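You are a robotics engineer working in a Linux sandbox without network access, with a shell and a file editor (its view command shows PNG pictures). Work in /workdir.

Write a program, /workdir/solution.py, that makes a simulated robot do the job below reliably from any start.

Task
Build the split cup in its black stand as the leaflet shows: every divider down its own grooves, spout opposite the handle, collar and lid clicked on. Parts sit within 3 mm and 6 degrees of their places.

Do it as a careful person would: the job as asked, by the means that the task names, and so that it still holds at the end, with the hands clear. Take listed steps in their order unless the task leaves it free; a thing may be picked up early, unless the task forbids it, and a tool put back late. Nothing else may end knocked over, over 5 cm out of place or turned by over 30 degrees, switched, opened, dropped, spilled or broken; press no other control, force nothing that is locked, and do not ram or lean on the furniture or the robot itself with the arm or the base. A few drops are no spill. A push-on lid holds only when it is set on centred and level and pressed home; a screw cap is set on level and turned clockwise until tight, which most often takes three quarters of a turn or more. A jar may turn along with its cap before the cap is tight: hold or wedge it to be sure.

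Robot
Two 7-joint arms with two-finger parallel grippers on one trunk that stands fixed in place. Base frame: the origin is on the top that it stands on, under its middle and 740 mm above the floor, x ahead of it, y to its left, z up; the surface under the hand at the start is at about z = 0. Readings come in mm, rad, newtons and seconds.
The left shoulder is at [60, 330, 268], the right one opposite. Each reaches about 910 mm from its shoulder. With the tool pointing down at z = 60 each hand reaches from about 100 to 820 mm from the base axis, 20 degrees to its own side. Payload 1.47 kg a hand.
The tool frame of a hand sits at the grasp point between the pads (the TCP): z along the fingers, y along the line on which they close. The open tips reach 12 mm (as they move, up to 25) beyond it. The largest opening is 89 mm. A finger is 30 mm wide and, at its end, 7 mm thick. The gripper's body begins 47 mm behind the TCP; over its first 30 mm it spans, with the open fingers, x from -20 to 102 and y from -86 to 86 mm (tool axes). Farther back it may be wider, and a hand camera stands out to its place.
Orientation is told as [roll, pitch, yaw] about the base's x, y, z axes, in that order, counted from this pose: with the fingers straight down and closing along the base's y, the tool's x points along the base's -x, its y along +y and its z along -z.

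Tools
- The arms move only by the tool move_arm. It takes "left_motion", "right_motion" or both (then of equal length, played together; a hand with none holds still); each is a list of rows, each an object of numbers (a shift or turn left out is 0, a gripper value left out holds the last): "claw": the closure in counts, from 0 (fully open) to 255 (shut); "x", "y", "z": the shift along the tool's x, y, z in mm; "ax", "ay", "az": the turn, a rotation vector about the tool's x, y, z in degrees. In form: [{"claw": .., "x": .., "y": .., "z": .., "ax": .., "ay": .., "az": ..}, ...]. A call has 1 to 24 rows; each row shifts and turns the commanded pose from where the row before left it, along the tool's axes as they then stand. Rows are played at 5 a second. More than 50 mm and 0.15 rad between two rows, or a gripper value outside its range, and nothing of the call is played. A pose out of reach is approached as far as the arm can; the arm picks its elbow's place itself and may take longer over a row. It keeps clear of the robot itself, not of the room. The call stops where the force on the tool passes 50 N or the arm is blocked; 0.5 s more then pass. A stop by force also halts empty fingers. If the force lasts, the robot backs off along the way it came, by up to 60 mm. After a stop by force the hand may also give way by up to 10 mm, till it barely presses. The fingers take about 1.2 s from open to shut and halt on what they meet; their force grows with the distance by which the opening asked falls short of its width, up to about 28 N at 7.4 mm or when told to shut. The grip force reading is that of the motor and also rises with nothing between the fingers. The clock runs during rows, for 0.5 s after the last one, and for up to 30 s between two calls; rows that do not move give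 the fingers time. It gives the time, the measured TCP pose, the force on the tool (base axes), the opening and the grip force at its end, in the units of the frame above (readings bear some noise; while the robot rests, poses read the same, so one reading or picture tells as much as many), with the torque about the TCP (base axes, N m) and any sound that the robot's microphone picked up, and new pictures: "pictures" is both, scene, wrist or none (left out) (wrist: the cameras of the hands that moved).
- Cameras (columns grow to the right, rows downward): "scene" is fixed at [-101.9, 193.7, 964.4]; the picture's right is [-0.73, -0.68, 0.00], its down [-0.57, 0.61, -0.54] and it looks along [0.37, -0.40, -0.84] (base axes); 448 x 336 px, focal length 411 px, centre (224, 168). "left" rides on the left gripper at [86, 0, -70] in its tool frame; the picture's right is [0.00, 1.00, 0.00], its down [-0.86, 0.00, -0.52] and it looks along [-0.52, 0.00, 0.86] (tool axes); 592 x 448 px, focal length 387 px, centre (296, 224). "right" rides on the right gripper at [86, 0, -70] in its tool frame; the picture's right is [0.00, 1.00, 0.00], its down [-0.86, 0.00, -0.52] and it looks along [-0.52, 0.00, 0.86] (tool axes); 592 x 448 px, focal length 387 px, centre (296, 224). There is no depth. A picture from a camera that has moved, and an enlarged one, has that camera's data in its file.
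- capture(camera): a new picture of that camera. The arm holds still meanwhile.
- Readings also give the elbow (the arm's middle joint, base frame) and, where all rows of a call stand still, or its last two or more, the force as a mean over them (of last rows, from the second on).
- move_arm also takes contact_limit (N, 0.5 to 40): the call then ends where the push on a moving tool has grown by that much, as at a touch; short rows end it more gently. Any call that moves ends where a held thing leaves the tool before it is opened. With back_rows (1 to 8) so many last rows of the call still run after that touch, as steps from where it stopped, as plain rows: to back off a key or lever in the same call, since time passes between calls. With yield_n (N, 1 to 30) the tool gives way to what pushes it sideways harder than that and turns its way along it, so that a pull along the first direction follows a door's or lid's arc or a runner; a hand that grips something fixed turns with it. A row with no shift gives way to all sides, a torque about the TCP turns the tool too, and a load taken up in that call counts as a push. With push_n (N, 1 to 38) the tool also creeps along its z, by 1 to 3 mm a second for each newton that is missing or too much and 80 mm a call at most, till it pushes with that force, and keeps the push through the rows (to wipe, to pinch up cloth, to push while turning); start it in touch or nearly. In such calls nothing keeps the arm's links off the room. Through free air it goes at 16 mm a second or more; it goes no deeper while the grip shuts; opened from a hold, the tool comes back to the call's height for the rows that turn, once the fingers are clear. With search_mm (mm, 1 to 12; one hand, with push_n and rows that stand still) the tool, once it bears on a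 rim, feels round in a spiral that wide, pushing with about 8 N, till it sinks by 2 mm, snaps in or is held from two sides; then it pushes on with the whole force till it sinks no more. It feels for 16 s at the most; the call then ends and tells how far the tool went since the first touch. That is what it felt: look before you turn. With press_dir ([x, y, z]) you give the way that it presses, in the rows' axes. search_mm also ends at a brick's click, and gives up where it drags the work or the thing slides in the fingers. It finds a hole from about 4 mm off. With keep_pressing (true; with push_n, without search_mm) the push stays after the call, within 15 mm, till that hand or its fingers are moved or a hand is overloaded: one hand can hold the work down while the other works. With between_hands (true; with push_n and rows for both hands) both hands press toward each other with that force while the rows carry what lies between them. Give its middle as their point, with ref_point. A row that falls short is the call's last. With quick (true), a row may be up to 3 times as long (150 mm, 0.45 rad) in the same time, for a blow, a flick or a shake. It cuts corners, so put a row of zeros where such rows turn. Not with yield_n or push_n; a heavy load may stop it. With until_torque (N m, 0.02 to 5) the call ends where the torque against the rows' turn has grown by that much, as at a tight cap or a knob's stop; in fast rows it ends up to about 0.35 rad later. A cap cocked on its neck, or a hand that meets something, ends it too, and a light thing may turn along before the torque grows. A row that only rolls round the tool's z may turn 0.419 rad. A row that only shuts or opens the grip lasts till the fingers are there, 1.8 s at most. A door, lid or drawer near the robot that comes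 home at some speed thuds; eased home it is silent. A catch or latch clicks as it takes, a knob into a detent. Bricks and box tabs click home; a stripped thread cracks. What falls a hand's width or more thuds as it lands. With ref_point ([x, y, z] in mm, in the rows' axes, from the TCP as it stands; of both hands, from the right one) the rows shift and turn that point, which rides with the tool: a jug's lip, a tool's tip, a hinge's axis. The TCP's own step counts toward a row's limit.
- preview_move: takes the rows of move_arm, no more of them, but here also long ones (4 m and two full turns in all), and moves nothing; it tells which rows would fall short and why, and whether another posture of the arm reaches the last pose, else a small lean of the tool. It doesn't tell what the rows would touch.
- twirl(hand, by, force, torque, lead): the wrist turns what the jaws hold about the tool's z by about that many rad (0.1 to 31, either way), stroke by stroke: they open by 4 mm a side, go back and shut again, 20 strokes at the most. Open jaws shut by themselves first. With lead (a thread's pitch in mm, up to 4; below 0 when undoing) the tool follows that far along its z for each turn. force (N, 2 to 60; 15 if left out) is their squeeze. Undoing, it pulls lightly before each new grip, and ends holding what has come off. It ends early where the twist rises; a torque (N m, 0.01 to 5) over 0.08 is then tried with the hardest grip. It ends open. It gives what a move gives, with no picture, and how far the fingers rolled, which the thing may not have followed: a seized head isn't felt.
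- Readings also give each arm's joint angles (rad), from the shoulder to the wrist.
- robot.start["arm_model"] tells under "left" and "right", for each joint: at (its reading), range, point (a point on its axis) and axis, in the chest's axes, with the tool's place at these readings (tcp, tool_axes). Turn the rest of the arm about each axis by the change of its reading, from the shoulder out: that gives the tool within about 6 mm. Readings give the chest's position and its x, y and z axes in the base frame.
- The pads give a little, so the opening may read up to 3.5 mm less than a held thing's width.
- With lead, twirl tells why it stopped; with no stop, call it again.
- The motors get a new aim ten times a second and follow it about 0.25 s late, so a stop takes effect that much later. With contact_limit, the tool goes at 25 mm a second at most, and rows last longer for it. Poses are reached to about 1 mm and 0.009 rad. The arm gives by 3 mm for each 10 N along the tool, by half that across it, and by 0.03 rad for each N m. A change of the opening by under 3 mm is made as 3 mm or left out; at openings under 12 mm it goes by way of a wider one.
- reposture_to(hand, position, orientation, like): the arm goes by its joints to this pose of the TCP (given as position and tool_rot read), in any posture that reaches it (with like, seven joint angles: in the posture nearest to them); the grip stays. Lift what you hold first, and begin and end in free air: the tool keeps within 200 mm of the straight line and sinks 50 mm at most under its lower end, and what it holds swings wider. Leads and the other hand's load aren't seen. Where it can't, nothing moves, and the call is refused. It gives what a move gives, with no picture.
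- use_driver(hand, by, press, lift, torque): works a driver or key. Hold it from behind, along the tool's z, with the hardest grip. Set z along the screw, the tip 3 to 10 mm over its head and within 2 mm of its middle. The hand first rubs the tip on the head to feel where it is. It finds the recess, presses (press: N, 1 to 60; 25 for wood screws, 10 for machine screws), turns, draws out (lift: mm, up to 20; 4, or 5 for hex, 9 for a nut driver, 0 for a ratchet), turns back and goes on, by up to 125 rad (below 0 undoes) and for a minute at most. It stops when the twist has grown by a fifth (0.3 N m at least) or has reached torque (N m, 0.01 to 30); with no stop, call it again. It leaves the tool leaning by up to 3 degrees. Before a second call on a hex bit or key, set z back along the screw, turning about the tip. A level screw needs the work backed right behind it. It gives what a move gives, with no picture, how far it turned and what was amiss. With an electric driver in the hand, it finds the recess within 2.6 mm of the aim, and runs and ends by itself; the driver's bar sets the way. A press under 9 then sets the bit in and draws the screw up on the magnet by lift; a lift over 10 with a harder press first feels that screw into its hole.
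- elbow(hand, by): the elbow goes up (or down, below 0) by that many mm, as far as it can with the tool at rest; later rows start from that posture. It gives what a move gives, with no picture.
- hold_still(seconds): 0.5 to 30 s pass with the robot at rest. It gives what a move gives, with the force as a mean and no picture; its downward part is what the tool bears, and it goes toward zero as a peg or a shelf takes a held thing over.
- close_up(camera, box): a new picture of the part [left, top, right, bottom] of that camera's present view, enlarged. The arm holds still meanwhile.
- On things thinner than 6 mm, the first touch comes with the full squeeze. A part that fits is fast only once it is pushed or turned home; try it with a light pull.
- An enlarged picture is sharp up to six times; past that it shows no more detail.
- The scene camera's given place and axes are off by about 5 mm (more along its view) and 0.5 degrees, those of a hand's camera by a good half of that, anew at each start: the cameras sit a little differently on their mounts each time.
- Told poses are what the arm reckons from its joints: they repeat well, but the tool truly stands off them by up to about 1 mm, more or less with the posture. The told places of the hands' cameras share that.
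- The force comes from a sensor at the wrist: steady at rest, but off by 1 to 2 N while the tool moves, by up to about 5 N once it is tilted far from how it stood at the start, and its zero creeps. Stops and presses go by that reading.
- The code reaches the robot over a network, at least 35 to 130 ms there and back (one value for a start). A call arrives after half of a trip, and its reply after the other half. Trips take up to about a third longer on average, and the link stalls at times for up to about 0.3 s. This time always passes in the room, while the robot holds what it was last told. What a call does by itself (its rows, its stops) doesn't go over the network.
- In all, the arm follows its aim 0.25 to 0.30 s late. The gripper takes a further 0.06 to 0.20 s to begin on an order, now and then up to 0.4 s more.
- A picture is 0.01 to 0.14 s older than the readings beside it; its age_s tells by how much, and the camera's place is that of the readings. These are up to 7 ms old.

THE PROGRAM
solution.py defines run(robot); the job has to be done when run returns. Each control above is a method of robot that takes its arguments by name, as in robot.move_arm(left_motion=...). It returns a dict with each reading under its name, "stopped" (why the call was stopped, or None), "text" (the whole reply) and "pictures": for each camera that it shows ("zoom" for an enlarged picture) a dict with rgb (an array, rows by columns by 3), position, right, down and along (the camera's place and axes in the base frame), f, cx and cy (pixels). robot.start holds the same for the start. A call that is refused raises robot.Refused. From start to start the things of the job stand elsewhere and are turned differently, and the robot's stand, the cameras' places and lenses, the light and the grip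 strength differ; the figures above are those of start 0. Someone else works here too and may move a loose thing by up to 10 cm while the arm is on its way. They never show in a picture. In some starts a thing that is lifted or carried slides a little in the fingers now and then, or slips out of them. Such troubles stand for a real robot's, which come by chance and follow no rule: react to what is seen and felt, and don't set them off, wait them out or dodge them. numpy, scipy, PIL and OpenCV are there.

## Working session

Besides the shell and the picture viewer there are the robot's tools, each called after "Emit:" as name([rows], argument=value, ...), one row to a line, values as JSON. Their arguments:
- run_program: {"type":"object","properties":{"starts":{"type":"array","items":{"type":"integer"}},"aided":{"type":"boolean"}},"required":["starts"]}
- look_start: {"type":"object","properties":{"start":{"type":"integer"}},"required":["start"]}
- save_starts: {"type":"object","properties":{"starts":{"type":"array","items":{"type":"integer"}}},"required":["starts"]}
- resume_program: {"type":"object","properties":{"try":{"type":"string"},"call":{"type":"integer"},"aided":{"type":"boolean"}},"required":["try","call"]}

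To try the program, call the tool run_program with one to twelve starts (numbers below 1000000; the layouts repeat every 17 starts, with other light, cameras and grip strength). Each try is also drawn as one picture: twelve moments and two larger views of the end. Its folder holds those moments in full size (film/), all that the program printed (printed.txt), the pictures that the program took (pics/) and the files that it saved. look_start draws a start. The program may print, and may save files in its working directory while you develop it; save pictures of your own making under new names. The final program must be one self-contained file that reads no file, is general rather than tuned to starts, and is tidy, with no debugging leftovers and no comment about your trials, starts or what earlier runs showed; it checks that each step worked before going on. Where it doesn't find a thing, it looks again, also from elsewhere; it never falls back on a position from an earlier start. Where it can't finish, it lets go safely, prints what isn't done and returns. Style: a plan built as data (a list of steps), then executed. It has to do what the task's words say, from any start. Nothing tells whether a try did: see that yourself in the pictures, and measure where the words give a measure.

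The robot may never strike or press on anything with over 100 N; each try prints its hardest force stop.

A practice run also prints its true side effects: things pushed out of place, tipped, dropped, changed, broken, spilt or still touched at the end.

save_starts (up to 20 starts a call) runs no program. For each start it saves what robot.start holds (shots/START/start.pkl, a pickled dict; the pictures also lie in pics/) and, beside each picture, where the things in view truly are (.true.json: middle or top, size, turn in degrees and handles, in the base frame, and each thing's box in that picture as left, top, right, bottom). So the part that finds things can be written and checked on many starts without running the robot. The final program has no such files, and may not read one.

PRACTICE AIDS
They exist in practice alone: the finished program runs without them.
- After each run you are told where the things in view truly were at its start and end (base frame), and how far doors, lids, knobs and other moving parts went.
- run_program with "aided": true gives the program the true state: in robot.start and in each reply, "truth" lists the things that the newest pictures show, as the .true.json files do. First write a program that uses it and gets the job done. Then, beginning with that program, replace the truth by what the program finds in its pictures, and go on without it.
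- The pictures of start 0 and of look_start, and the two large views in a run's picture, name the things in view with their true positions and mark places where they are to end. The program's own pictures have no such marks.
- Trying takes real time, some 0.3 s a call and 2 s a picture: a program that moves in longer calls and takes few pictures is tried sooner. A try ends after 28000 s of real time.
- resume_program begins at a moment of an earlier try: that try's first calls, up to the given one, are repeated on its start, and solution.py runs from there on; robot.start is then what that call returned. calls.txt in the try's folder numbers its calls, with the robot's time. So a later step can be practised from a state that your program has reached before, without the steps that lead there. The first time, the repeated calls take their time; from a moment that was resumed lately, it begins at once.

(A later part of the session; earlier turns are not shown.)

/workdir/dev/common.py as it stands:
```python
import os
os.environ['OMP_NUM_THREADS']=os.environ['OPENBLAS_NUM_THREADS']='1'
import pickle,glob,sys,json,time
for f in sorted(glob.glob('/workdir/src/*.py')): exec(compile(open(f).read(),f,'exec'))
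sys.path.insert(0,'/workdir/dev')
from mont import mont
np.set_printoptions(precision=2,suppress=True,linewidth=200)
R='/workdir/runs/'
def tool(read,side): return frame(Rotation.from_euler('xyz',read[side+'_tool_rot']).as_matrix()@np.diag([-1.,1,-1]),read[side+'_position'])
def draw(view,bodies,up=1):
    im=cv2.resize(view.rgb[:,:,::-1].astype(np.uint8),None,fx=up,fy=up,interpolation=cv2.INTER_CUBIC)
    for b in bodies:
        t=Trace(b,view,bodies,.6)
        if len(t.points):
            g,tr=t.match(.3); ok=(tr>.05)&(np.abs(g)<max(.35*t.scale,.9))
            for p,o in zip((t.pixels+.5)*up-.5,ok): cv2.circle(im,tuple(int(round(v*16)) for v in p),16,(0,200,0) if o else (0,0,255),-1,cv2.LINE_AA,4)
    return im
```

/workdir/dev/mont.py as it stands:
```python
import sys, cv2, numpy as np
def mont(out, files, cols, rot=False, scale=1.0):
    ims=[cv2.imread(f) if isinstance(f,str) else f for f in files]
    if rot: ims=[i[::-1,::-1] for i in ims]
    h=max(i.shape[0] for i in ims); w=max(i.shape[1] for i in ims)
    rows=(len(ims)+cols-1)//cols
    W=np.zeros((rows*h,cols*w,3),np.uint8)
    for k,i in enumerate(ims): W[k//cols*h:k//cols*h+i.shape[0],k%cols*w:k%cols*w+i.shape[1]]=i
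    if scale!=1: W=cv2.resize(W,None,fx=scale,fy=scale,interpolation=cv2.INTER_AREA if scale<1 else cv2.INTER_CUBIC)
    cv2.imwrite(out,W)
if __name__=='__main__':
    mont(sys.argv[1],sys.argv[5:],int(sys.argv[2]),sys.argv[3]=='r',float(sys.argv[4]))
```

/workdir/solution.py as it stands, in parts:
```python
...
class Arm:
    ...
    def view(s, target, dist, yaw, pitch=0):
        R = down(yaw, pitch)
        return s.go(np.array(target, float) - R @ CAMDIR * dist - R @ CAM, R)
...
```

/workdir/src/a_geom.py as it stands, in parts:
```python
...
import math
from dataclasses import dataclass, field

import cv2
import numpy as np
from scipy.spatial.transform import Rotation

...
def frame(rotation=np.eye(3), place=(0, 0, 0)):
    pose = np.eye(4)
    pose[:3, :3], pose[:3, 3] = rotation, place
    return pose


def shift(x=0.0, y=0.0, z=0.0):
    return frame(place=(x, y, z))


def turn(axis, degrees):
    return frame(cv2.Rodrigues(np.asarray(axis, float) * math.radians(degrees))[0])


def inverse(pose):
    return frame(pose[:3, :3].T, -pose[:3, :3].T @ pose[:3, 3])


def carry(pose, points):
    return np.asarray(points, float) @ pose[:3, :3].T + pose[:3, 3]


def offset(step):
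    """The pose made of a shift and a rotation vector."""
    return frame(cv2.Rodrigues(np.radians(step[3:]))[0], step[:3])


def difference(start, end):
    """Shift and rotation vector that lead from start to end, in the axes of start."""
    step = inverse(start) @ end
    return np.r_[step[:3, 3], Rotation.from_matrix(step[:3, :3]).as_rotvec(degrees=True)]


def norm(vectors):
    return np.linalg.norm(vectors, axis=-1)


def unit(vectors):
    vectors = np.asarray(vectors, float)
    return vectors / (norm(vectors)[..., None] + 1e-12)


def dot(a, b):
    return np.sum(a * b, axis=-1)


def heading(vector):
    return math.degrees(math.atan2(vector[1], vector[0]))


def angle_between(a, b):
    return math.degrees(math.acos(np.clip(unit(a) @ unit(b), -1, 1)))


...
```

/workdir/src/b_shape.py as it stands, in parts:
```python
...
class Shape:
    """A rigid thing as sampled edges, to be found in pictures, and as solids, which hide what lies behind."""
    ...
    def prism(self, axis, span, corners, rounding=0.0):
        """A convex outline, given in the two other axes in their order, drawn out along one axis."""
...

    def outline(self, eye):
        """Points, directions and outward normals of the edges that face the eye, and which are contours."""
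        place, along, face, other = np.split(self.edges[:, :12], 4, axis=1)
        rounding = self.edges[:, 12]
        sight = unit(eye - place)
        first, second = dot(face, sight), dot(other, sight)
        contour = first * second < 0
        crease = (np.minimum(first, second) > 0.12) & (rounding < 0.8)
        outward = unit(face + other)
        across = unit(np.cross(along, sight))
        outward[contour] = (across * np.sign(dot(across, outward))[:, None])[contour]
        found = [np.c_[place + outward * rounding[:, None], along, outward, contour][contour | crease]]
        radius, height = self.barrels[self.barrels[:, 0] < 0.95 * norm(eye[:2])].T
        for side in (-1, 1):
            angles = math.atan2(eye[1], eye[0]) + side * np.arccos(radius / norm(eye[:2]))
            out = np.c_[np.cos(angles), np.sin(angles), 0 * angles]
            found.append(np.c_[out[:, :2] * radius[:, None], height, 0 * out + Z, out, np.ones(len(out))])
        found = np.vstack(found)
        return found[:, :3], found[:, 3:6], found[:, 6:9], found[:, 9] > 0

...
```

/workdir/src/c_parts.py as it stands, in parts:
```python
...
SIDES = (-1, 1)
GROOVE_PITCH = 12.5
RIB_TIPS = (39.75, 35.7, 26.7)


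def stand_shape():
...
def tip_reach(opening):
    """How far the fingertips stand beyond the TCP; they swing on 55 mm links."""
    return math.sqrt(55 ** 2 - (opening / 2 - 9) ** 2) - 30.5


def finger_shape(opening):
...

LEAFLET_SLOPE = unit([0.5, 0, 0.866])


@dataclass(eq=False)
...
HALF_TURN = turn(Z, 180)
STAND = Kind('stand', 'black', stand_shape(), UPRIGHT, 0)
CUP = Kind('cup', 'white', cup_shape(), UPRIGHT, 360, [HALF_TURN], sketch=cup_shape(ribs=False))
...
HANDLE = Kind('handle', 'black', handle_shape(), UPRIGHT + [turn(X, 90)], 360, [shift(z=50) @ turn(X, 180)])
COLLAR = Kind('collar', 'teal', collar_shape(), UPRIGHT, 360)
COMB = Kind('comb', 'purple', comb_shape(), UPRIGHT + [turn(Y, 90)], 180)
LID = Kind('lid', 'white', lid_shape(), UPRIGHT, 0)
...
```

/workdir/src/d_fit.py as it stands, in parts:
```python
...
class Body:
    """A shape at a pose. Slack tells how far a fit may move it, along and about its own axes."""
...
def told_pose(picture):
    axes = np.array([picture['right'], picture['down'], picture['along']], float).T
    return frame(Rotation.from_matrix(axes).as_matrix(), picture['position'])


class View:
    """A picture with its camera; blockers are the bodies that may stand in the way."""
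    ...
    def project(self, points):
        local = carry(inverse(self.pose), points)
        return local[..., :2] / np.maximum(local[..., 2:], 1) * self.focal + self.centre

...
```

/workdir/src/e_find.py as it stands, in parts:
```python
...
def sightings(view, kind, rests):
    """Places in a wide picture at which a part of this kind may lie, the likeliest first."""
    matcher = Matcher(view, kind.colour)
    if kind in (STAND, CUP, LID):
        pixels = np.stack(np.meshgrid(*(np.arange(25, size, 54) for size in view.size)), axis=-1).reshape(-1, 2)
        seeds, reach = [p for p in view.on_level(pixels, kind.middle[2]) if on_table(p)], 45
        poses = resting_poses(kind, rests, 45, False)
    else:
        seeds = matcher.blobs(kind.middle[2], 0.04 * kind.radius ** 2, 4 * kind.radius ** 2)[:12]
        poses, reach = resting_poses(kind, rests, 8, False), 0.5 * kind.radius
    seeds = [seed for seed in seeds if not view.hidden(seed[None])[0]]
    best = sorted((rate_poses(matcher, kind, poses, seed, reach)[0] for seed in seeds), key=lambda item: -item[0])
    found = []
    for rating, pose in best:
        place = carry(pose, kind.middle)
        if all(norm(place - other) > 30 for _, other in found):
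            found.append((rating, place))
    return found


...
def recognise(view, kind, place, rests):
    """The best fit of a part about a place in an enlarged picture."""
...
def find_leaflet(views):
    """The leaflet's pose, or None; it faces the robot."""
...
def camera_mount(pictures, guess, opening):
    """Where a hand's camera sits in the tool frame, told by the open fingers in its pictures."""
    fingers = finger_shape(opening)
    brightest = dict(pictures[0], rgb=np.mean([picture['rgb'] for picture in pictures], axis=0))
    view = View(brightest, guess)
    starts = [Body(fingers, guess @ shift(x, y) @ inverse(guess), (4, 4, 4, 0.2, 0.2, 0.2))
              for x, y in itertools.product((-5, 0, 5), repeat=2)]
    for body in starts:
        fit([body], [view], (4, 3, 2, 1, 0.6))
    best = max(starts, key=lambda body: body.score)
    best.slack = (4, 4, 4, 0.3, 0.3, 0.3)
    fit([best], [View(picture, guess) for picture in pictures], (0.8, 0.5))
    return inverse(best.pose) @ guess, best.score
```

View /tmp/a.png

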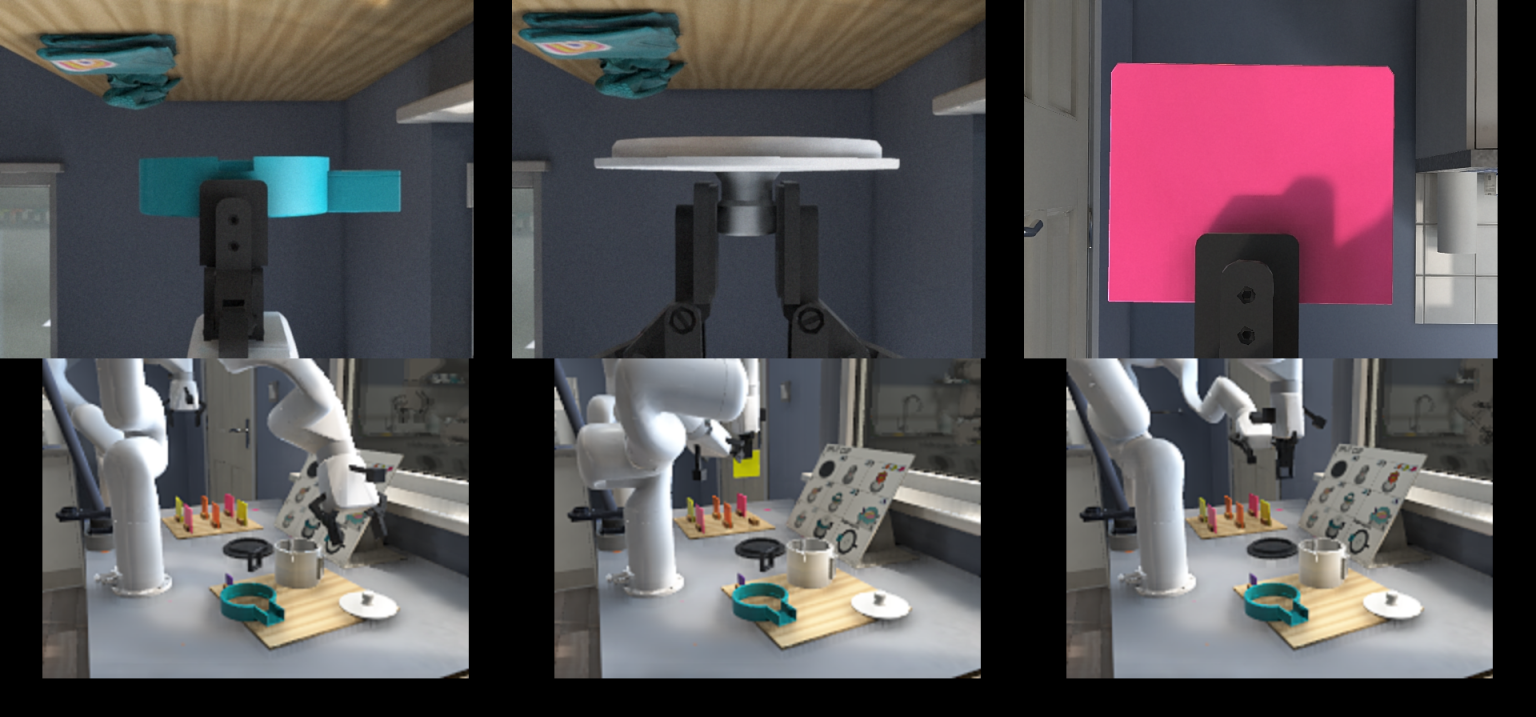

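```bash
cd /workdir && python3 - <<'E'
import re
def sub(f,a,b,n=1):
    s=open(f).read(); assert a in s,(f,a); open(f,'w').write(s.replace(a,b) if n==0 else s.replace(a,b,n))
sub('src/a_geom.py','from dataclasses import dataclass, field\n','from dataclasses import dataclass, field\nfrom functools import cached_property, lru_cache\n')
sub('src/e_find.py','brightest','blend',0)
sub('src/b_shape.py','''    def outline(self, eye):''','''    @cached_property
    def skin(self):
        """Points a few mm apart on all edges and rims."""
        around = np.array([turn(Z, angle)[:3, 0] for angle in range(0, 360, 8)])
        rims = [around * outer + Z * height for _, outer, *heights in self.tubes for height in heights]
        points = np.vstack([self.edges[:, :3] + self.edges[:, 3:6] * self.edges[:, 12:], *rims])
        return points[np.unique(np.floor(points / 5), axis=0, return_index=True)[1]]

    def gaps(self, points):
        """How far at least each point is from the solids; negative inside."""
        heights = self.blocks[..., :3] @ points.T - self.blocks[..., 3:]
        gaps = heights.max(axis=1).min(axis=0, initial=np.inf)
        radius, height = norm(points[:, :2]), points[:, 2]
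        for inner, outer, low, high in self.tubes:
            gaps = np.minimum(gaps, np.max([inner - radius, radius - outer, low - height, height - high], axis=0))
        return gaps

    def outline(self, eye):''')
sub('src/c_parts.py','''LEAFLET_SLOPE = unit([0.5, 0, 0.866])

''','''@lru_cache
def hand_shape(opening):
    """Fingers, links, housing and camera in the tool frame."""
    shape, tip, half = Shape(8), tip_reach(opening), opening / 2
    fingers = finger_shape(opening)
    shape.edges, shape.blocks = fingers.edges, fingers.blocks
    for side in SIDES:
        links = [(half, tip - 42), (half + 18, tip - 42), (46 + 0.9 * half, -47), (46 + 0.9 * half, -80), (0, -80)]
        shape.prism(0, (-17, 17), [(side * y, z) for y, z in links])
    shape.prism(1, (-52, 52), [(-20, -47), (20, -47), (38, -100), (38, -150), (-38, -150), (-38, -100)])
    return shape.prism(1, (-24, 24), [(60, -68), (92, -47), (104, -47), (118, -80), (70, -150), (30, -150)])


def holder_shape(kind):
    """The wooden cheeks between which a plate stands."""
    if kind is COMB:
        return Shape(6).box((-11, 11), (-15, 15), (0, 12))
    return Shape(6).box((-26, 26), (-11, 11), (0, 18))


def easel_shape():
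    return Shape(12).prism(1, (-215, 215), [(-5, 0), (148, 270), (200, 270), (200, 0)])


def room_shape():
    """The table's top and the window behind it."""
    return Shape(5000).box((-2000, 2000), (-2000, 2000), (-500, 0)).box((740, 2000), (-2000, 2000), (0, 2000))

''')
sub('src/c_parts.py','RIB_TIPS = (39.75, 35.7, 26.7)\n','RIB_TIPS = (39.75, 35.7, 26.7)\nLEAFLET_SLOPE = unit([0.5, 0, 0.866])\n')
E
cat > src/f_grasp.py <<'E'
# ---------------------------------------------------------------- ways to hold the parts

FULL_OPENING = 88.8


@dataclass(eq=False)
class Grasp:
    pose: np.ndarray    # of the tool in the part's frame
    width: float
    builds: bool        # whether the part can be set in its place from this grasp
    cost: float

    @property
    def opening(self):
        return min(self.width + 22, FULL_OPENING)


def pinches(point, approach, closing, depth, width, swings=(0,), builds=True, cost=0):
    """Grasps in which the fingertips pass a point on the part's edge by some depth, the camera on either side."""
    grasps = []
    for swing, flip in itertools.product(swings, SIDES):
        axes = np.c_[np.cross(flip * closing, approach), flip * closing, approach]
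        reach = (depth - 14 * abs(math.sin(math.radians(swing)))) / math.cos(math.radians(swing))
        pose = frame(axes, point) @ turn(Y, swing) @ shift(z=reach - tip_reach(width))
        grasps.append(Grasp(pose, width, builds, cost + abs(swing)))
    return grasps


def wall_pinches(radius, height, angles, depth, width, swings):
    outward = [turn(Z, angle)[:3, 0] for angle in angles]
    return [grasp for out in outward for grasp in pinches(out * radius + Z * height, -Z, out, depth, width, swings)]


def handle_grasps():
    swings = (0, -20, 20, -35, 35)
    grasps = pinches((6, 0, 50), -Z, Y, 20, 14, swings)
    grasps += pinches((23, 0, 32), -X, Y, 18, 14, swings, cost=30)
    grasps += pinches((0, 0, 50), -Z, X, 18, 46, swings, builds=False)
    for side in SIDES:
        grasps += pinches((0, 7 * side, 16), -side * Y, X, 11, 46, swings, builds=False)
        grasps += pinches((-4, 7 * side, 25), -side * Y, Z, 11, 50, swings, builds=False)
    return grasps


GRASPS = {
    CUP: wall_pinches(46, 80, (90,), 24, 6, (0, -15, 15, -30, 30))
    + wall_pinches(47.5, 80, (-90,), 24, 9, (0, -15, 15, -30, 30)),
    HANDLE: handle_grasps(),
    COLLAR: wall_pinches(48.6, 29, (0, -45, 45, -90, 90), 16, 7.3, (0, -20, 20)),
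    COMB: pinches((0, 0, 34), -Z, X, 11.5, 3, (0, -20, 20)),
    LID: wall_pinches(0, 32, range(0, 180, 30), 18, 22, (0, -20, 20)),
    **{kind: pinches((0, 0, 75), -Z, Y, 13, 3, (0, -20, 20)) for kind in DIVIDERS},
}


E
cat > src/g_arm.py <<'E'
# ---------------------------------------------------------------- one arm

DOWN = turn(Y, 180)


class Trouble(Exception):
    """Something did not go as planned."""


class Chain:
    """An arm's joints, worked out for many postures at once. Joint angles are in rad."""
    LINK_RADII = np.array([50, 50, 50, 50, 70, 65, 60, 60, 70, 60, 55, 55, 55, 60, 50, 45])
    FOOT = 8    # so many of these balls make up the column and the upper arm

    def __init__(self, model, chest):
        self.rest = np.array(model['at'])
        self.low, self.high = np.array(model['range']).T + [[0.06], [-0.06]]
        self.pivots = carry(chest, model['point'])
        self.axes = unit(np.array(model['axis']) @ chest[:3, :3].T)
        self.tool = chest @ frame(Rotation.from_matrix(np.transpose(model['tool_axes'])).as_matrix(), model['tcp'])

    def forward(self, joints):
        """The tool's poses, and a point on each joint's axis with that axis."""
        moved = np.tile(np.eye(4), (len(joints), 1, 1))
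        turned, shifted = moved[:, :3, :3], moved[:, :3, 3]
        pivots, axes = np.empty((2, len(joints), 7, 3))
        for k, (pivot, axis) in enumerate(zip(self.pivots, self.axes)):
            pivots[:, k], axes[:, k] = turned @ pivot + shifted, turned @ axis
            turned[:] = turned @ Rotation.from_rotvec(np.outer(joints[:, k] - self.rest[k], axis)).as_matrix()
            shifted[:] = pivots[:, k] - turned @ pivot
        return moved @ self.tool, pivots, axes

    def solve(self, poses):
        """Postures with the elbow up for the poses, and which of the poses they reach."""
        poses = np.array(poses)
        wrists = poses[:, :3, 3] - 247 * poses[:, :3, 2] - self.pivots[0]
        joints = np.tile([0, -0.2, 0, 2.2, 0, 1.14, 0], (len(poses), 1))
        joints[:, 0] = np.sign(self.axes[0, 2]) * np.arctan2(wrists[:, 1], wrists[:, 0])
        tools, _, axes = self.forward(joints)
        have, want = tools[:, :3, 1], poses[:, :3, 1]
        joints[:, 6] = np.arctan2(dot(np.cross(have, want), axes[:, 6]), dot(have, want))
        for tidying in [True] * 20 + [False] * 6:
            tools, pivots, axes = self.forward(joints)
            twist = Rotation.from_matrix(poses[:, :3, :3] @ tools[:, :3, :3].swapaxes(1, 2)).as_rotvec()
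            miss = np.c_[(poses - tools)[:, :3, 3] / 300, twist][..., None]
            rates = np.concatenate([np.cross(axes, tools[:, None, :3, 3] - pivots) / 300, axes], axis=2)
            effect = rates.swapaxes(1, 2)
            step = (-joints * [0, 0, 0.5, 0, 0.15, 0, 0] * tidying)[..., None]
            step = (step + rates @ np.linalg.solve(effect @ rates + 1e-3 * np.eye(6), miss - effect @ step))[..., 0]
            joints += step / np.maximum(1, 2 * np.abs(step).max(axis=1, keepdims=True))
            joints[:, :6] = np.clip(joints[:, :6], self.low[:6], self.high[:6])
        joints[:, 6] = (joints[:, 6] + math.pi) % math.tau - math.pi
        return joints, (norm(miss[..., 0]) < 2e-3) & (np.abs(joints[:, 6]) < self.high[6] - 0.1)

    def balls(self, joints):
        """The tool's pose in one posture and the middles of balls that cover the links."""
        (tool,), (pivots,), _ = self.forward(np.array([joints]))
        shoulder, elbow, wrist = pivots[[1, 3, 5]]
        return tool, np.vstack([np.linspace(shoulder * [1, 1, 0], shoulder, 5), np.linspace(shoulder, elbow, 5)[1:],
                                np.linspace(elbow, wrist, 6)[1:], carry(tool, [-235 * Z, -175 * Z])])


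class Arm:
    """One arm with its gripper and camera. It knows what it holds, and how."""

    def __init__(self, robot, side):
        start = robot.start
        self.robot, self.side = robot, side
        self.chain = Chain(start['arm_model'][side], frame(np.transpose(start['chest axes']), start['chest position']))
        self.foot = self.chain.pivots[0] * [1, 1, 0]
        self.outward = np.sign(self.foot[1])
        self.load = self.grip = None
        self.read(start)
        self.aim = self.pose
        self.lens = View(start['pictures'][side], np.eye(4))
        self.mount = inverse(self.pose) @ told_pose(start['pictures'][side])

    def read(self, reply):
        side = self.side
        self.pose = frame(Rotation.from_euler('xyz', reply[f'{side}_tool_rot']).as_matrix()) @ DOWN
        self.pose[:3, 3] = reply[f'{side}_position']
        self.joints, self.force = np.array(reply[f'{side}_joint angles']), np.array(reply[f'{side}_force'])
        self.opening, self.stopped = reply[f'{side}_width'], reply['stopped']
        self.clicked = 'click' in reply['text']
        if self.load:
            self.load.pose = self.pose @ inverse(self.grip)

    @property
    def shape(self):
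        return hand_shape(round(self.opening))

    def play(self, rows, **options):
        self.read(self.robot.move_arm(**{f'{self.side}_motion': rows}, **options))

    def move(self, goal, pace=30.0, **options):
        """Goes straight to a pose at so many mm a row; tells whether it got there without being stopped."""
        start, way = self.aim, difference(self.aim, goal)
        count = int(np.clip(math.ceil(max(norm(way[:3]) / pace, norm(way[3:]) / 6)), 1, 24))
        poses = [start @ offset(way * k / count) for k in range(count + 1)]
        names = 'x', 'y', 'z', 'ax', 'ay', 'az'
        self.play([dict(zip(names, difference(a, b).tolist())) for a, b in zip(poses, poses[1:])], **options)
        gone = difference(start, self.pose)[:3] @ way[:3] / (way[:3] @ way[:3] + 1e-9)
        self.aim = start @ offset(way * np.clip(gone, 0, 1)) if self.stopped else goal
        return not self.stopped

    def jump(self, goal, joints):
        """Goes to a pose by the joints."""
        angles = Rotation.from_matrix((goal @ DOWN)[:3, :3]).as_euler('xyz')
        self.read(self.robot.reposture_to(
            hand=self.side, position=goal[:3, 3].tolist(), orientation=angles.tolist(), like=joints.tolist()))
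        self.aim = self.pose if self.stopped else goal
        return not self.stopped

    def set_opening(self, opening):
        self.play([{'claw': float(np.clip(255 * (1 - opening / FULL_OPENING), 0, 255))}])

    def picture(self, point=None, span=None):
        """What the camera sees; with a point, enlarged so that it shows about span mm around it."""
        if point is None:
            return self.robot.capture(camera=self.side)['pictures'][self.side]
        local, size = carry(inverse(self.pose @ self.mount), point), self.lens.size
        half = size / 2 * np.clip(span * self.lens.focal / max(local[2], 1) / size[1], 1 / 6, 0.98)
        middle = np.clip(self.lens.project(local), half, size - half)
        box = np.r_[middle - half, middle + half].tolist()
        return self.robot.close_up(camera=self.side, box=box)['pictures']['zoom']


E
cat > src/h_cell.py <<'E'
# ---------------------------------------------------------------- moving about among the things

CAMERA_SLACK = (1.0, 1.0, 1.0, 0.2, 0.2, 0.2)


@dataclass(eq=False)
class Part:
    kind: Kind
    pose: np.ndarray
    base: 'Part' = None     # the part that it has been built into

    @property
    def shape(self):
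        return self.kind.sketch

    @property
    def middle(self):
        return carry(self.pose, self.kind.middle)


def gap_between(first, second):
    between = inverse(second.pose) @ first.pose
    gap = second.shape.gaps(carry(between, first.shape.skin)).min()
    return gap if gap > 40 else min(gap, first.shape.gaps(carry(inverse(between), second.shape.skin)).min())


class Cell:
    """The two arms and what is known of the things around them."""

    def __init__(self, robot):
        self.robot = robot
        self.arms = [Arm(robot, side) for side in ('left', 'right')]
        self.parts = []
        self.room = Body(room_shape(), np.eye(4))
        self.fixtures = {}
        self.pole = np.linspace(0 * Z, robot.start['pictures']['scene']['position'], 16)

    def other(self, arm):
        return self.arms[arm is self.arms[0]]

    def clearance(self, arm, joints, opening=None, load=None, skip=(), other_joints=None):
        """The least gap around an arm in a posture; load is a shape with the tool's pose in its frame."""
        other, radii, foot = self.other(arm), Chain.LINK_RADII, Chain.FOOT
        tool, balls = arm.chain.balls(joints)
        other_tool, other_balls = other.chain.balls(other.joints if other_joints is None else other_joints)
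        movers = [Body(arm.shape if opening is None else hand_shape(round(opening)), tool)]
        if load:
            movers.append(Body(load[0], tool @ inverse(load[1])))
        things = [thing for thing in (self.room, *self.fixtures.values(), *self.parts)
                  if thing not in skip and thing is not arm.load]
        things.append(other if other_joints is None else Body(other.shape, other_tool))
        fixed = np.vstack([other_balls, self.pole, balls[:foot]])
        fixed_radii = np.r_[radii, np.full(len(self.pole), 45), radii[:foot]]
        gaps = [(norm(balls[foot:, None] - fixed[:-foot]) - radii[foot:, None] - fixed_radii[:-foot]).min()]
        for thing in things:
            gaps.append((thing.shape.gaps(carry(inverse(thing.pose), balls[foot:])) - radii[foot:]).min())
            if thing.shape.gaps(carry(inverse(thing.pose), tool[None, :3, 3]))[0] < 180:
                gaps += [gap_between(mover, thing) for mover in movers]
        for mover in movers:
            gaps.append((cdist(carry(mover.pose, mover.shape.skin), fixed) - fixed_radii).min())
        return min(gaps)

    def route(self, arm, goal):
        """Two raised poses between which the arm can swing freely on its way to a goal, with the second's posture."""
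        load = arm.load and (arm.load.shape, arm.grip)
        points = np.vstack([arm.shape.skin] + ([carry(inverse(arm.grip), arm.load.shape.skin)] if load else []))
        for height in (115, 170, 240, 320):
            ends = [shift(z=max(0, height - carry(pose, points)[:, 2].min())) @ pose for pose in (arm.aim, goal)]
            (first, last), reached = arm.chain.solve(ends)
            if np.abs(first - arm.joints).max() > 1.5 or np.allclose(ends[0], arm.aim):
                ends[0], first, reached[0] = arm.aim, arm.joints, True
            postures = np.linspace(first, last, 3 + int(np.abs((last - first)[:6]).max() / 0.08))
            if reached.all() and all(self.clearance(arm, joints, load=load) > 10 for joints in postures[1:]):
                return (*ends, last)
        return None

    def travel(self, arm, goal, route=None):
        """Takes a hand up, across and down to a pose."""
        route = route or self.route(arm, goal)
        if route is None:
            raise Trouble(f'the {arm.side} arm finds no free way')
        start, end, joints = route
        if not ((np.allclose(start, arm.aim) or arm.move(start)) and arm.jump(end, joints)
                and (np.allclose(end, goal) or arm.move(goal, contact_limit=8))):
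            raise Trouble(f'the {arm.side} arm was stopped on its way: {arm.stopped}')

    def park(self, arm):
        pose = shift(*arm.foot) @ turn(Z, 70 * arm.outward) @ shift(x=310, z=350) @ HALF_TURN @ DOWN
        if not np.allclose(pose, arm.aim):
            self.travel(arm, pose)

    def take_view(self, arms, point, distance, bearings, elevations=(60, 48, 72), skip=()):
        """Brings the camera of one of the arms to look at a point, if it can from the first of the bearings."""
        choices = []
        for arm in arms:
            ways = list(itertools.product(enumerate(bearings), enumerate(elevations), (0, -35, 35), (1, 1.25)))
            poses = [shift(*point) @ turn(Z, bearing) @ turn(Y, -90 - elevation) @ turn(Z, roll - 90)
                     @ shift(z=-distance * far) @ inverse(arm.mount)
                     for (_, bearing), (_, elevation), roll, far in ways]
            for ((k, _), (m, _), roll, far), pose, joints, reached in zip(ways, poses, *arm.chain.solve(poses)):
                cost = 2 * k / len(bearings) + m + abs(roll) / 30 + 5 * far + 0.3 * norm(joints - arm.joints)
                if reached:
                    choices.append((cost + abs(norm(point - arm.foot) - 350) / 150, arm, pose, joints))
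        for _, arm, pose, joints in sorted(choices, key=lambda choice: choice[0]):
            if self.clearance(arm, joints) > 20 and self.in_sight(arm, joints, point, skip):
                route = self.route(arm, pose)
                if route:
                    self.travel(arm, pose, route)
                    return arm
        raise Trouble('no camera can get a view')

    def in_sight(self, arm, joints, point, skip):
        other = self.other(arm)
        tool, balls = arm.chain.balls(joints)
        line = np.linspace(point, (tool @ arm.mount)[:3, 3], 30)
        balls = np.vstack([balls, other.chain.balls(other.joints)[1]])
        things = [thing for thing in self.parts if thing not in skip and norm(thing.middle - point) > 45]
        return ((cdist(line, balls) > np.tile(Chain.LINK_RADII, 2) + 5).all()
                and all(thing.shape.gaps(carry(inverse(thing.pose), line)).min() > 2 for thing in things))

    def look(self, arm, point=None, span=None, skip=(), slack=FIXED):
        """A view from where the hand stands; the parts to skip are those that will be fitted to it."""
        near = [part for part in self.parts if point is not None and norm(part.middle - point) < 170]
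        blockers = [Body(thing.shape, thing.pose) for thing in (*self.arms, *near) if thing not in skip]
        return View(arm.picture(point, span), arm.pose @ arm.mount, blockers, slack)


E
sed -i 's/^from scipy.spatial.transform import Rotation/from scipy.spatial.distance import cdist\nfrom scipy.spatial.transform import Rotation/' src/a_geom.py
cat > /tmp/t1.py <<'E'
exec(open('/workdir/dev/common.py').read())
# test recognise on zoomed pictures of start 15
m=pickle.load(open('/workdir/dev/m15r2.pkl','rb'))
tr={t['name']:t for t in json.load(open('/workdir/shots/15/pics/000_scene.true.json'))['things']}
ims=[]
for kind,n,tn in ((STAND,'stand','cup stand'),(CUP,'cup','split cup'),(COLLAR,'collar','spout collar'),(LID,'lid','cup lid'),(COMB,'comb','spout comb'),(HANDLE,'handle','cup handle')):
    for s in ('_sidez','_topz'):
        p=pickle.load(open(R+'003_start15/'+n+s+'.pkl','rb'))
        v=View(p,told_pose(p)@m); t=time.time()
        b=recognise(v,kind,np.array(tr[tn]['centre'])+[4,-3,0],kind.rests)
        print(n,s,round(b.score,2),round(b.evidence),carry(b.pose,kind.middle),round(heading(b.pose[:3,0]),1),round(angle_between(b.pose[:3,2],Z),1),tr[tn]['centre'],tr[tn]['yaw'],round(time.time()-t,1))
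        ims.append(draw(v,[b]))
mont('/tmp/a.png',ims,4,scale=.6)
E
python3 /tmp/t1.py
```

```text
stand _sidez 0.4 -103 [ 350.4  -209.3    22.48] 1.3 1.3 [357.0, -208.0, 11.0] -25.0 0.1
stand _topz 0.99 486 [ 357.86 -209.38   16.08] 0.0 0.0 [357.0, -208.0, 11.0] -25.0 0.1
cup _sidez 0.72 293 [ 375.88 -456.9    48.49] -50.1 1.5 [376.0, -456.0, 49.0] -50.0 1.6
cup _topz 0.6 57 [ 375.04 -457.08   51.02] -67.9 0.1 [376.0, -456.0, 49.0] -50.0 1.5
collar _sidez 0.94 354 [ 231.04 -550.02   23.41] 100.5 0.3 [231.0, -549.0, 24.0] 101.0 1.1
collar _topz 0.91 299 [ 231.46 -549.83   23.8 ] 100.5 0.1 [231.0, -549.0, 24.0] 101.0 1.0
lid _sidez 0.78 101 [ 431.9  -623.27   23.28] -0.3 1.7 [430.0, -622.0, 25.0] 61.0 0.2
lid _topz 1.0 180 [ 430.81 -622.89   23.38] -0.0 0.4 [430.0, -622.0, 25.0] 61.0 0.2
comb _sidez 0.82 37 [ 226.15 -459.48   21.11] 4.9 11.0 [221.0, -446.0, 26.0] 5.0 0.3
comb _topz 0.99 48 [ 220.93 -447.04   22.52] -175.3 0.8 [221.0, -446.0, 26.0] 5.0 0.3
handle _sidez 0.92 101 [ 323.15 -337.05   24.64] 33.6 0.2 [324.0, -335.0, 25.0] 34.0 0.4
handle _topz 0.94 71 [ 322.08 -337.54   26.5 ] 33.8 4.7 [324.0, -335.0, 25.0] 34.0 0.3
```

View /tmp/a.png

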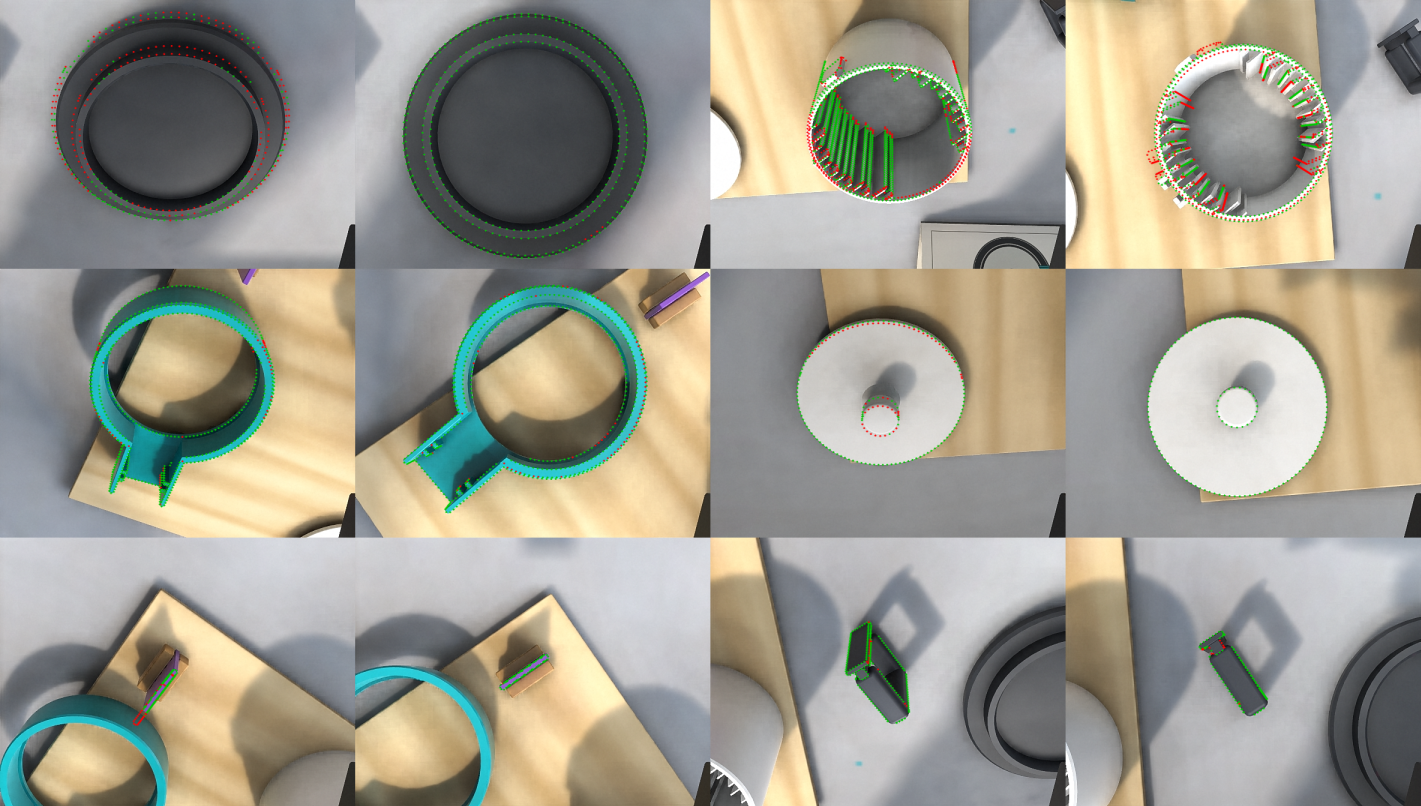

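```bash
cd /workdir && python3 - <<'E'
def sub(f,a,b,n=1):
    s=open(f).read(); assert a in s,(f,a); open(f,'w').write(s.replace(a,b) if n==0 else s.replace(a,b,n))
sub('src/e_find.py','''        place = carry(pose, kind.middle)
        if all(norm(place - other) > 30 for _, other in found):
            found.append((rating, place))
''','''        if all(norm(carry(pose - other, kind.middle)) > 30 for _, other in found):
            found.append((rating, pose))
''')
sub('src/e_find.py','Places in a wide picture at which a part of this kind may lie, the likeliest first.','Poses in which a wide picture may show a part of this kind, as (rating, pose), the likeliest first.')
E
cat > dev/sub.py <<'E'
def sub(f,a,b,n=1):
    f=f if '/' in f else __import__('glob').glob('/workdir/src/'+f+'*')[0]
    s=open(f).read(); assert a in s,(f,a); open(f,'w').write(s.replace(a,b) if n==0 else s.replace(a,b,n))
def swap(f,start,end,new):
    """replace from the text start up to (not including) the text end"""
    f=f if '/' in f else __import__('glob').glob('/workdir/src/'+f+'*')[0]
    s=open(f).read(); i=s.index(start); j=len(s) if end is None else s.index(end,i+1)
    open(f,'w').write(s[:i]+new+s[j:])
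E
cat > src/i_scout.py <<'E'
# ---------------------------------------------------------------- finding the parts on the table

SURE = 0.62     # the score from which a fit counts as the part
AROUND = range(0, 360, 20)


class Scout(Cell):
    def overview(self):
        """Wide pictures of the whole table, each with its arm and the tool's pose."""
        shots = []
        for arm in self.arms:
            self.park(self.other(arm))
            for bearing in np.array([45, 0, -45]) * arm.outward:
                eye = shift(*arm.foot) @ turn(Z, bearing) @ shift(x=360, z=560)
                self.travel(arm, eye @ turn(Z, 180 - bearing / 2) @ turn(Y, 25) @ DOWN @ shift(*-arm.mount[:3, 3]))
                shots.append((arm, arm.pose, arm.picture()))
        return shots

    def survey(self):
        """Finds how the cameras sit on the hands, then the leaflet and all parts."""
        self.fixtures['leaflet'] = Body(Shape(5000).box((520, 740), (-900, 900), (0, 270)), np.eye(4))
        shots = self.overview()
        for arm in self.arms:
            pictures = [picture for taker, _, picture in shots if taker is arm]
            mount, score = camera_mount(pictures, arm.mount, FULL_OPENING)
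            if score > SURE:
                arm.mount = mount
        views = [View(picture, pose @ arm.mount, [Body(arm.shape, pose)]) for arm, pose, picture in shots]
        leaflet = find_leaflet(views)
        if leaflet is not None:
            self.fixtures['leaflet'] = Body(easel_shape(), leaflet)
        for kind in KINDS:
            self.parts += (Part(kind, pose) for pose in itertools.islice(self.discover(kind, views), kind.count))

    def vacant(self, place, skip):
        leaflet = self.fixtures['leaflet']
        return (leaflet.shape.gaps(carry(inverse(leaflet.pose), [place]))[0] > 0
                and all(norm((place - arm.foot)[:2]) > 70 for arm in self.arms)
                and all(norm((place - part.middle)[:2]) > 0.6 * part.kind.radius
                        for part in self.parts if part is not skip))

    def discover(self, kind, views, skip=None):
        """Goes to look at what seems to be of this kind in wide views, and yields the poses that prove right."""
        tried = []
        seen = sorted((item for view in views for item in sightings(view, kind, kind.rests)), key=lambda item: -item[0])
        for rating, pose in seen:
            place = carry(pose, kind.middle)
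            if rating > 0.2 and len(tried) < 6 and self.vacant(place, skip) and all(norm(place - t) > 30 for t in tried):
                tried.append(place)
                body = self.inspect(kind, pose, skip)
                if body.score > SURE:
                    yield body.pose

    def inspect(self, kind, pose, skip):
        place = carry(pose, kind.middle)
        arm = min(self.arms, key=lambda arm: abs(norm(place - arm.foot) - 400))
        self.park(self.other(arm))
        self.take_view([arm], place, 300, oblique_bearings(pose, heading(place - arm.foot)), skip=[skip])
        return recognise(self.look(arm, place, 2 * kind.radius + 50, [skip]), kind, place, kind.rests)


def oblique_bearings(pose, usual):
    """Bearings near a usual one from which a part in this pose is seen neither from its face nor from its edge."""
    return sorted(AROUND, key=lambda bearing: abs((bearing - heading(pose[:3, 0])) % 90 - 45)
                  + 0.2 * abs((bearing - usual + 180) % 360 - 180))


E
cat > dev/debug.py <<'E'


# ================================================================ development only
import pickle, time, traceback, os
np.set_printoptions(precision=2, suppress=True, linewidth=220)
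_T0 = time.time(); _N = [0]; _LAST = {}; _CALLS = [0]
def log(*a): print(f'[{_CALLS[0]} {_LAST.get("time_s", 0):.0f}s {time.time() - _T0:.0f}r]', *a, flush=True)
def P(pose): return f'{pose[:3, 3].round(1)} yaw {heading(pose[:3, 0]):.1f} z{pose[:3, 2]}'
class Spy:
    def __init__(s, robot): s._r = robot; s.start = robot.start; s.Refused = robot.Refused
    def __getattr__(s, name):
        def call(**kw):
            _CALLS[0] += 1
            try: r = getattr(s._r, name)(**kw)
            except s.Refused as e:
                log('REFUSED', name, str(kw)[:300], e); raise
            _LAST.update({k: v for k, v in r.items() if k != 'pictures'})
            extra = {k: v for k, v in r.items() if k not in s.start and k not in ('truth',)}
            if r['stopped'] or (extra and name != 'close_up' and name != 'capture'): log('   ', name, 'stopped:', r['stopped'], str(extra)[:400])
            return r
        return call
def wrap(owner, name, after):
    old = getattr(owner, name) if owner else globals()[name]
    def new(*a, **k):
        out = old(*a, **k); after(out, *a, **k); return out
    setattr(owner, name, new) if owner else globals().__setitem__(name, new)
def shape_name(shape):
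    for k in KINDS:
        if shape is k.shape: return (k.name, 'shape')
        if shape is k.sketch: return (k.name, 'sketch')
    return ('hand', getattr(shape, 'opening', 89))
_hs = hand_shape
def hand_shape(o):
    s = _hs(o); s.opening = o; return s
def pack(view):
    return dict(rgb=view.rgb.astype(np.uint8), f=view.focal, cx=view.centre[0] + .5, cy=view.centre[1] + .5, pose=view.pose, slack=view.slack,
                blockers=[(shape_name(b.shape), b.pose) for b in view.blockers])
def dump(tag, views, **more):
    _N[0] += 1
    name = f'd{_N[0]:03d}_{tag.replace(" ", "_")}.pkl'
    pickle.dump(dict(more, views=[pack(v) for v in views], truth=_LAST.get('truth'), call=_CALLS[0]), open(name, 'wb'))
    return name
wrap(Arm, 'move', lambda ok, s, goal, *a, **k: log(' ', s.side, 'move', goal[:3, 3].round(1), 'err', (s.pose - s.aim)[:3, 3], difference(s.aim, s.pose)[3:], 'f', s.force, 'w', s.opening, k or ''))
wrap(Arm, 'jump', lambda ok, s, goal, q: log(' ', s.side, 'jump', P(goal), 'err', (s.pose - s.aim)[:3, 3], 'dq', np.abs(q - s.joints).max().round(2), 'w', s.opening))
wrap(Arm, 'set_opening', lambda ok, s, o: log(' ', s.side, 'opening', o, '->', s.opening, 'f', s.force))
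E
cat > dev/e5.py <<'E'
def _rec(b, view, kind, place, rests):
    log('recognise', kind.name, place.round(0), '->', P(b.pose), 'score', round(b.score, 2), round(b.evidence), dump('rec_' + kind.name, [view], kind=kind.name, place=place, pose=b.pose))
wrap(None, 'recognise', _rec)
wrap(None, 'find_leaflet', lambda p, views: log('leaflet', p is not None and P(p), dump('wide', views)))
wrap(None, 'camera_mount', lambda o, pics, guess, w: log('mount', difference(guess, o[0]), o[1]))
def run(robot):
    s = Scout(Spy(robot))
    try: s.survey()
    except Exception: traceback.print_exc()
    print('\n' * 40); print([p.kind.name for p in s.parts], time.time() - _T0)
E
cat > dev/build.sh <<'E'
#!/bin/sh
# usage: build.sh [extra dev files]; with none, the final program
cd /workdir
python3 - "$@" <<'P'
import glob,sys
parts=[open(f).read().strip('\n') for f in sorted(glob.glob('src/*.py'))+sys.argv[1:]]
open('solution.py','w').write('\n\n\n'.join(parts)+'\n')
P
python3 -c "import ast;ast.parse(open('/workdir/solution.py').read())" && wc -l solution.py
E
chmod +x dev/build.sh; dev/build.sh dev/debug.py dev/e5.py
```

```text
1126 solution.py
```

Emit:
run_program(starts=[15], aided=true)

```text
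start 15: the program ran to its end; ended at 19 s after 14 calls; force stops 0; side effects: none; picture: runs/007_start15/film.png
truly, at the start (base frame, mm): cup stand middle [357.0, -208.0, 11.0], turned -25.0 degrees; split cup middle [376.0, -456.0, 49.0], turned -50.0 degrees; cup divider middle [431.0, 161.0, 47.0], turned -90.0 degrees; cup divider middle [252.0, 32.0, 47.0], turned -90.0 degrees; cup divider middle [251.0, 160.0, 47.0], turned -90.0 degrees; cup divider middle [432.0, 33.0, 47.0], turned -90.0 degrees; cup divider middle [342.0, 32.0, 47.0], turned -90.0 degrees; cup divider middle [341.0, 160.0, 47.0], turned -90.0 degrees; cup handle middle [324.0, -335.0, 25.0], turned 34.0 degrees; spout comb middle [221.0, -446.0, 26.0], turned 5.0 degrees; spout collar middle [231.0, -549.0, 24.0], turned 101.0 degrees; cup lid middle [430.0, -622.0, 25.0], turned 61.0 degrees; parts board middle [340.0, 96.0, 14.0], turned -90.0 degrees; split cup leaflet middle [618.0, -216.0, 133.0], turned -92.0 degrees; parts board middle [338.0, -527.0, 11.0], turned -85.0 degrees
truly, at the end (base frame, mm): cup stand middle [357.0, -208.0, 11.0], turned -25.0 degrees; split cup middle [376.0, -456.0, 49.0], turned -50.0 degrees; cup divider middle [431.0, 161.0, 47.0], turned -90.0 degrees; cup divider middle [252.0, 32.0, 47.0], turned -90.0 degrees; cup divider middle [251.0, 160.0, 47.0], turned -90.0 degrees; cup divider middle [432.0, 33.0, 47.0], turned -90.0 degrees; cup divider middle [342.0, 32.0, 47.0], turned -90.0 degrees; cup divider middle [341.0, 160.0, 47.0], turned -90.0 degrees; cup handle middle [324.0, -335.0, 25.0], turned 34.0 degrees; spout comb middle [221.0, -446.0, 26.0], turned 5.0 degrees; spout collar middle [231.0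, -549.0, 24.0], turned 101.0 degrees; cup lid middle [430.0, -622.0, 25.0], turned 61.0 degrees
[1 3s 2r]   right jump [ 166.1 -621.3  350. ] yaw -70.0 z[-0.  0. -1.] err [-0.16  0.48 -0.5 ] dq 0.04 w 88.8
[2 6s 3r]   left jump [268.6 566.5 460.4] yaw 22.5 z[ 0.39  0.16 -0.91] err [-0.4   0.43  0.39] dq 0.03 w 88.8
[4 8s 6r]   left jump [370.6 330.8 460.4] yaw -0.0 z[ 0.42 -0.   -0.91] err [-0.09 -0.59  0.09] dq 0.0 w 88.8
[6 10s 8r]   left jump [269.2  95.  460.4] yaw -22.5 z[ 0.39 -0.16 -0.91] err [-0.28 -0.49  0.19] dq 0.04 w 88.8
[8 13s 10r]   left jump [165.8 621.3 350. ] yaw 70.0 z[-0. -0. -1.] err [-0.49  0.07 -0.3 ] dq 0.04 w 88.8
[9 15s 11r]   right jump [ 269.4 -566.4  460.7] yaw -22.5 z[ 0.39 -0.16 -0.91] err [-0.09  0.29  0.68] dq 0.03 w 88.8
[11 17s 13r]   right jump [ 371.3 -330.5  460.7] yaw -0.0 z[ 0.42 -0.   -0.91] err [0.07 0.31 0.08] dq 0.01 w 88.8
[13 19s 14r]   right jump [269.8 -94.6 460.7] yaw 22.5 z[ 0.39  0.16 -0.91] err [-0.4   0.05 -0.32] dq 0.04 w 88.8
[14 19s 16r] mount [ 0.01  2.61  1.24 -0.14 -0.02  0.05] 0.8844903761552283
[14 19s 16r] mount [ 3.07 -0.85 -4.64 -0.12  0.19 -0.28] 0.9555799963077225
[14 19s 21r] leaflet [ 526.2 -215.2    0. ] yaw -2.0 z[0. 0. 1.] d001_wide.pkl









































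[] 24.674804210662842
```

```bash
cd /workdir && ls runs/007_start15; grep -v '^$' runs/007_start15/printed.txt | tail -8; sed -i 's/traceback.print_exc()/print(traceback.format_exc())/' dev/e5.py
cat >> dev/common.py <<'E'
KIND={k.name:k for k in KINDS}
def unpack(d):
    bl=[Body(hand_shape(n[1]) if n[0]=='hand' else getattr(KIND[n[0]],n[1]),p) for n,p in d['blockers']]
    return View(d,d['pose'],bl,d['slack'])
def load(f):
    d=pickle.load(open(f,'rb')); d['views']=[unpack(v) for v in d['views']]; return d
class Fake:
    """kinematic stand-in for the robot"""
    class Refused(Exception): pass
    def __init__(s,n): s.start=pickle.load(open(f'/workdir/shots/{n}/start.pkl','rb'))
E
cat > /tmp/t1.py <<'E'
exec(open('/workdir/dev/common.py').read())
d=load(R+'007_start15/d001_wide.pkl')
s=Scout(Fake(15))
def travel(arm,goal,route=None):
    t=time.time(); route=route or s.route(arm,goal); print('route',arm.side,route is not None,time.time()-t)
    arm.aim=arm.pose=goal; arm.joints=arm.chain.solve([goal])[0][0]
s.travel=travel
s.fixtures['leaflet']=Body(easel_shape(),shift(526,-215))
print(list(s.discover(STAND,d['views'])))
E
python3 /tmp/t1.py
```

```text
calls.txt
d001_wide.pkl
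film
film.png
pics
printed.txt
solution.py
[8 13s 10r]   left jump [165.8 621.3 350. ] yaw 70.0 z[-0. -0. -1.] err [-0.49  0.07 -0.3 ] dq 0.04 w 88.8
[9 15s 11r]   right jump [ 269.4 -566.4  460.7] yaw -22.5 z[ 0.39 -0.16 -0.91] err [-0.09  0.29  0.68] dq 0.03 w 88.8
[11 17s 13r]   right jump [ 371.3 -330.5  460.7] yaw -0.0 z[ 0.42 -0.   -0.91] err [0.07 0.31 0.08] dq 0.01 w 88.8
[13 19s 14r]   right jump [269.8 -94.6 460.7] yaw 22.5 z[ 0.39  0.16 -0.91] err [-0.4   0.05 -0.32] dq 0.04 w 88.8
[14 19s 16r] mount [ 0.01  2.61  1.24 -0.14 -0.02  0.05] 0.8844903761552283
[14 19s 16r] mount [ 3.07 -0.85 -4.64 -0.12  0.19 -0.28] 0.9555799963077225
[14 19s 21r] leaflet [ 526.2 -215.2    0. ] yaw -2.0 z[0. 0. 1.] d001_wide.pkl
[] 24.674804210662842
[]
```

```bash
cd /workdir && python3 - <<'E'
exec(open('dev/sub.py').read())
sub('c_','''def hand_shape(opening):''','''def hand_shape(opening, camera=True):''')
sub('c_','''    return shape.prism(1, (-24, 24), [(60, -68), (92, -47), (104, -47), (118, -80), (70, -150), (30, -150)])
''','''    if camera:
        shape.prism(1, (-24, 24), [(60, -68), (92, -47), (104, -47), (118, -80), (70, -150), (30, -150)])
    return shape
''')
sub('g_','''    def play(self''','''    @property
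    def gripper(self):
        """What the hand's own camera has before it."""
        return Body(hand_shape(round(self.opening), False), self.pose)

    def play(self''')
sub('h_','''for thing in (*self.arms, *near) if thing not in skip]
        return View(arm.picture(point, span), arm.pose @ arm.mount, blockers, slack)''','''for thing in (self.other(arm), *near) if thing not in skip]
        return View(arm.picture(point, span), arm.pose @ arm.mount, [arm.gripper, *blockers], slack)''')
sub('i_','''shots.append((arm, arm.pose, arm.picture()))''','''shots.append((arm, arm.gripper, arm.picture()))''')
sub('i_',"each with its arm and the tool's pose","each with its arm and where the gripper stood")
sub('i_','''View(picture, pose @ arm.mount, [Body(arm.shape, pose)]) for arm, pose, picture in shots''','''View(picture, gripper.pose @ arm.mount, [gripper]) for arm, gripper, picture in shots''')
sub('dev/debug.py','''def hand_shape(o):
    s = _hs(o); s.opening = o; return s''','''def hand_shape(o, c=True):
    s = _hs(o, c); s.opening = (o, c); return s''')
sub('dev/common.py',"hand_shape(n[1])","hand_shape(*n[1])")
E
dev/build.sh dev/debug.py dev/e5.py
```

```text
1133 solution.py
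```

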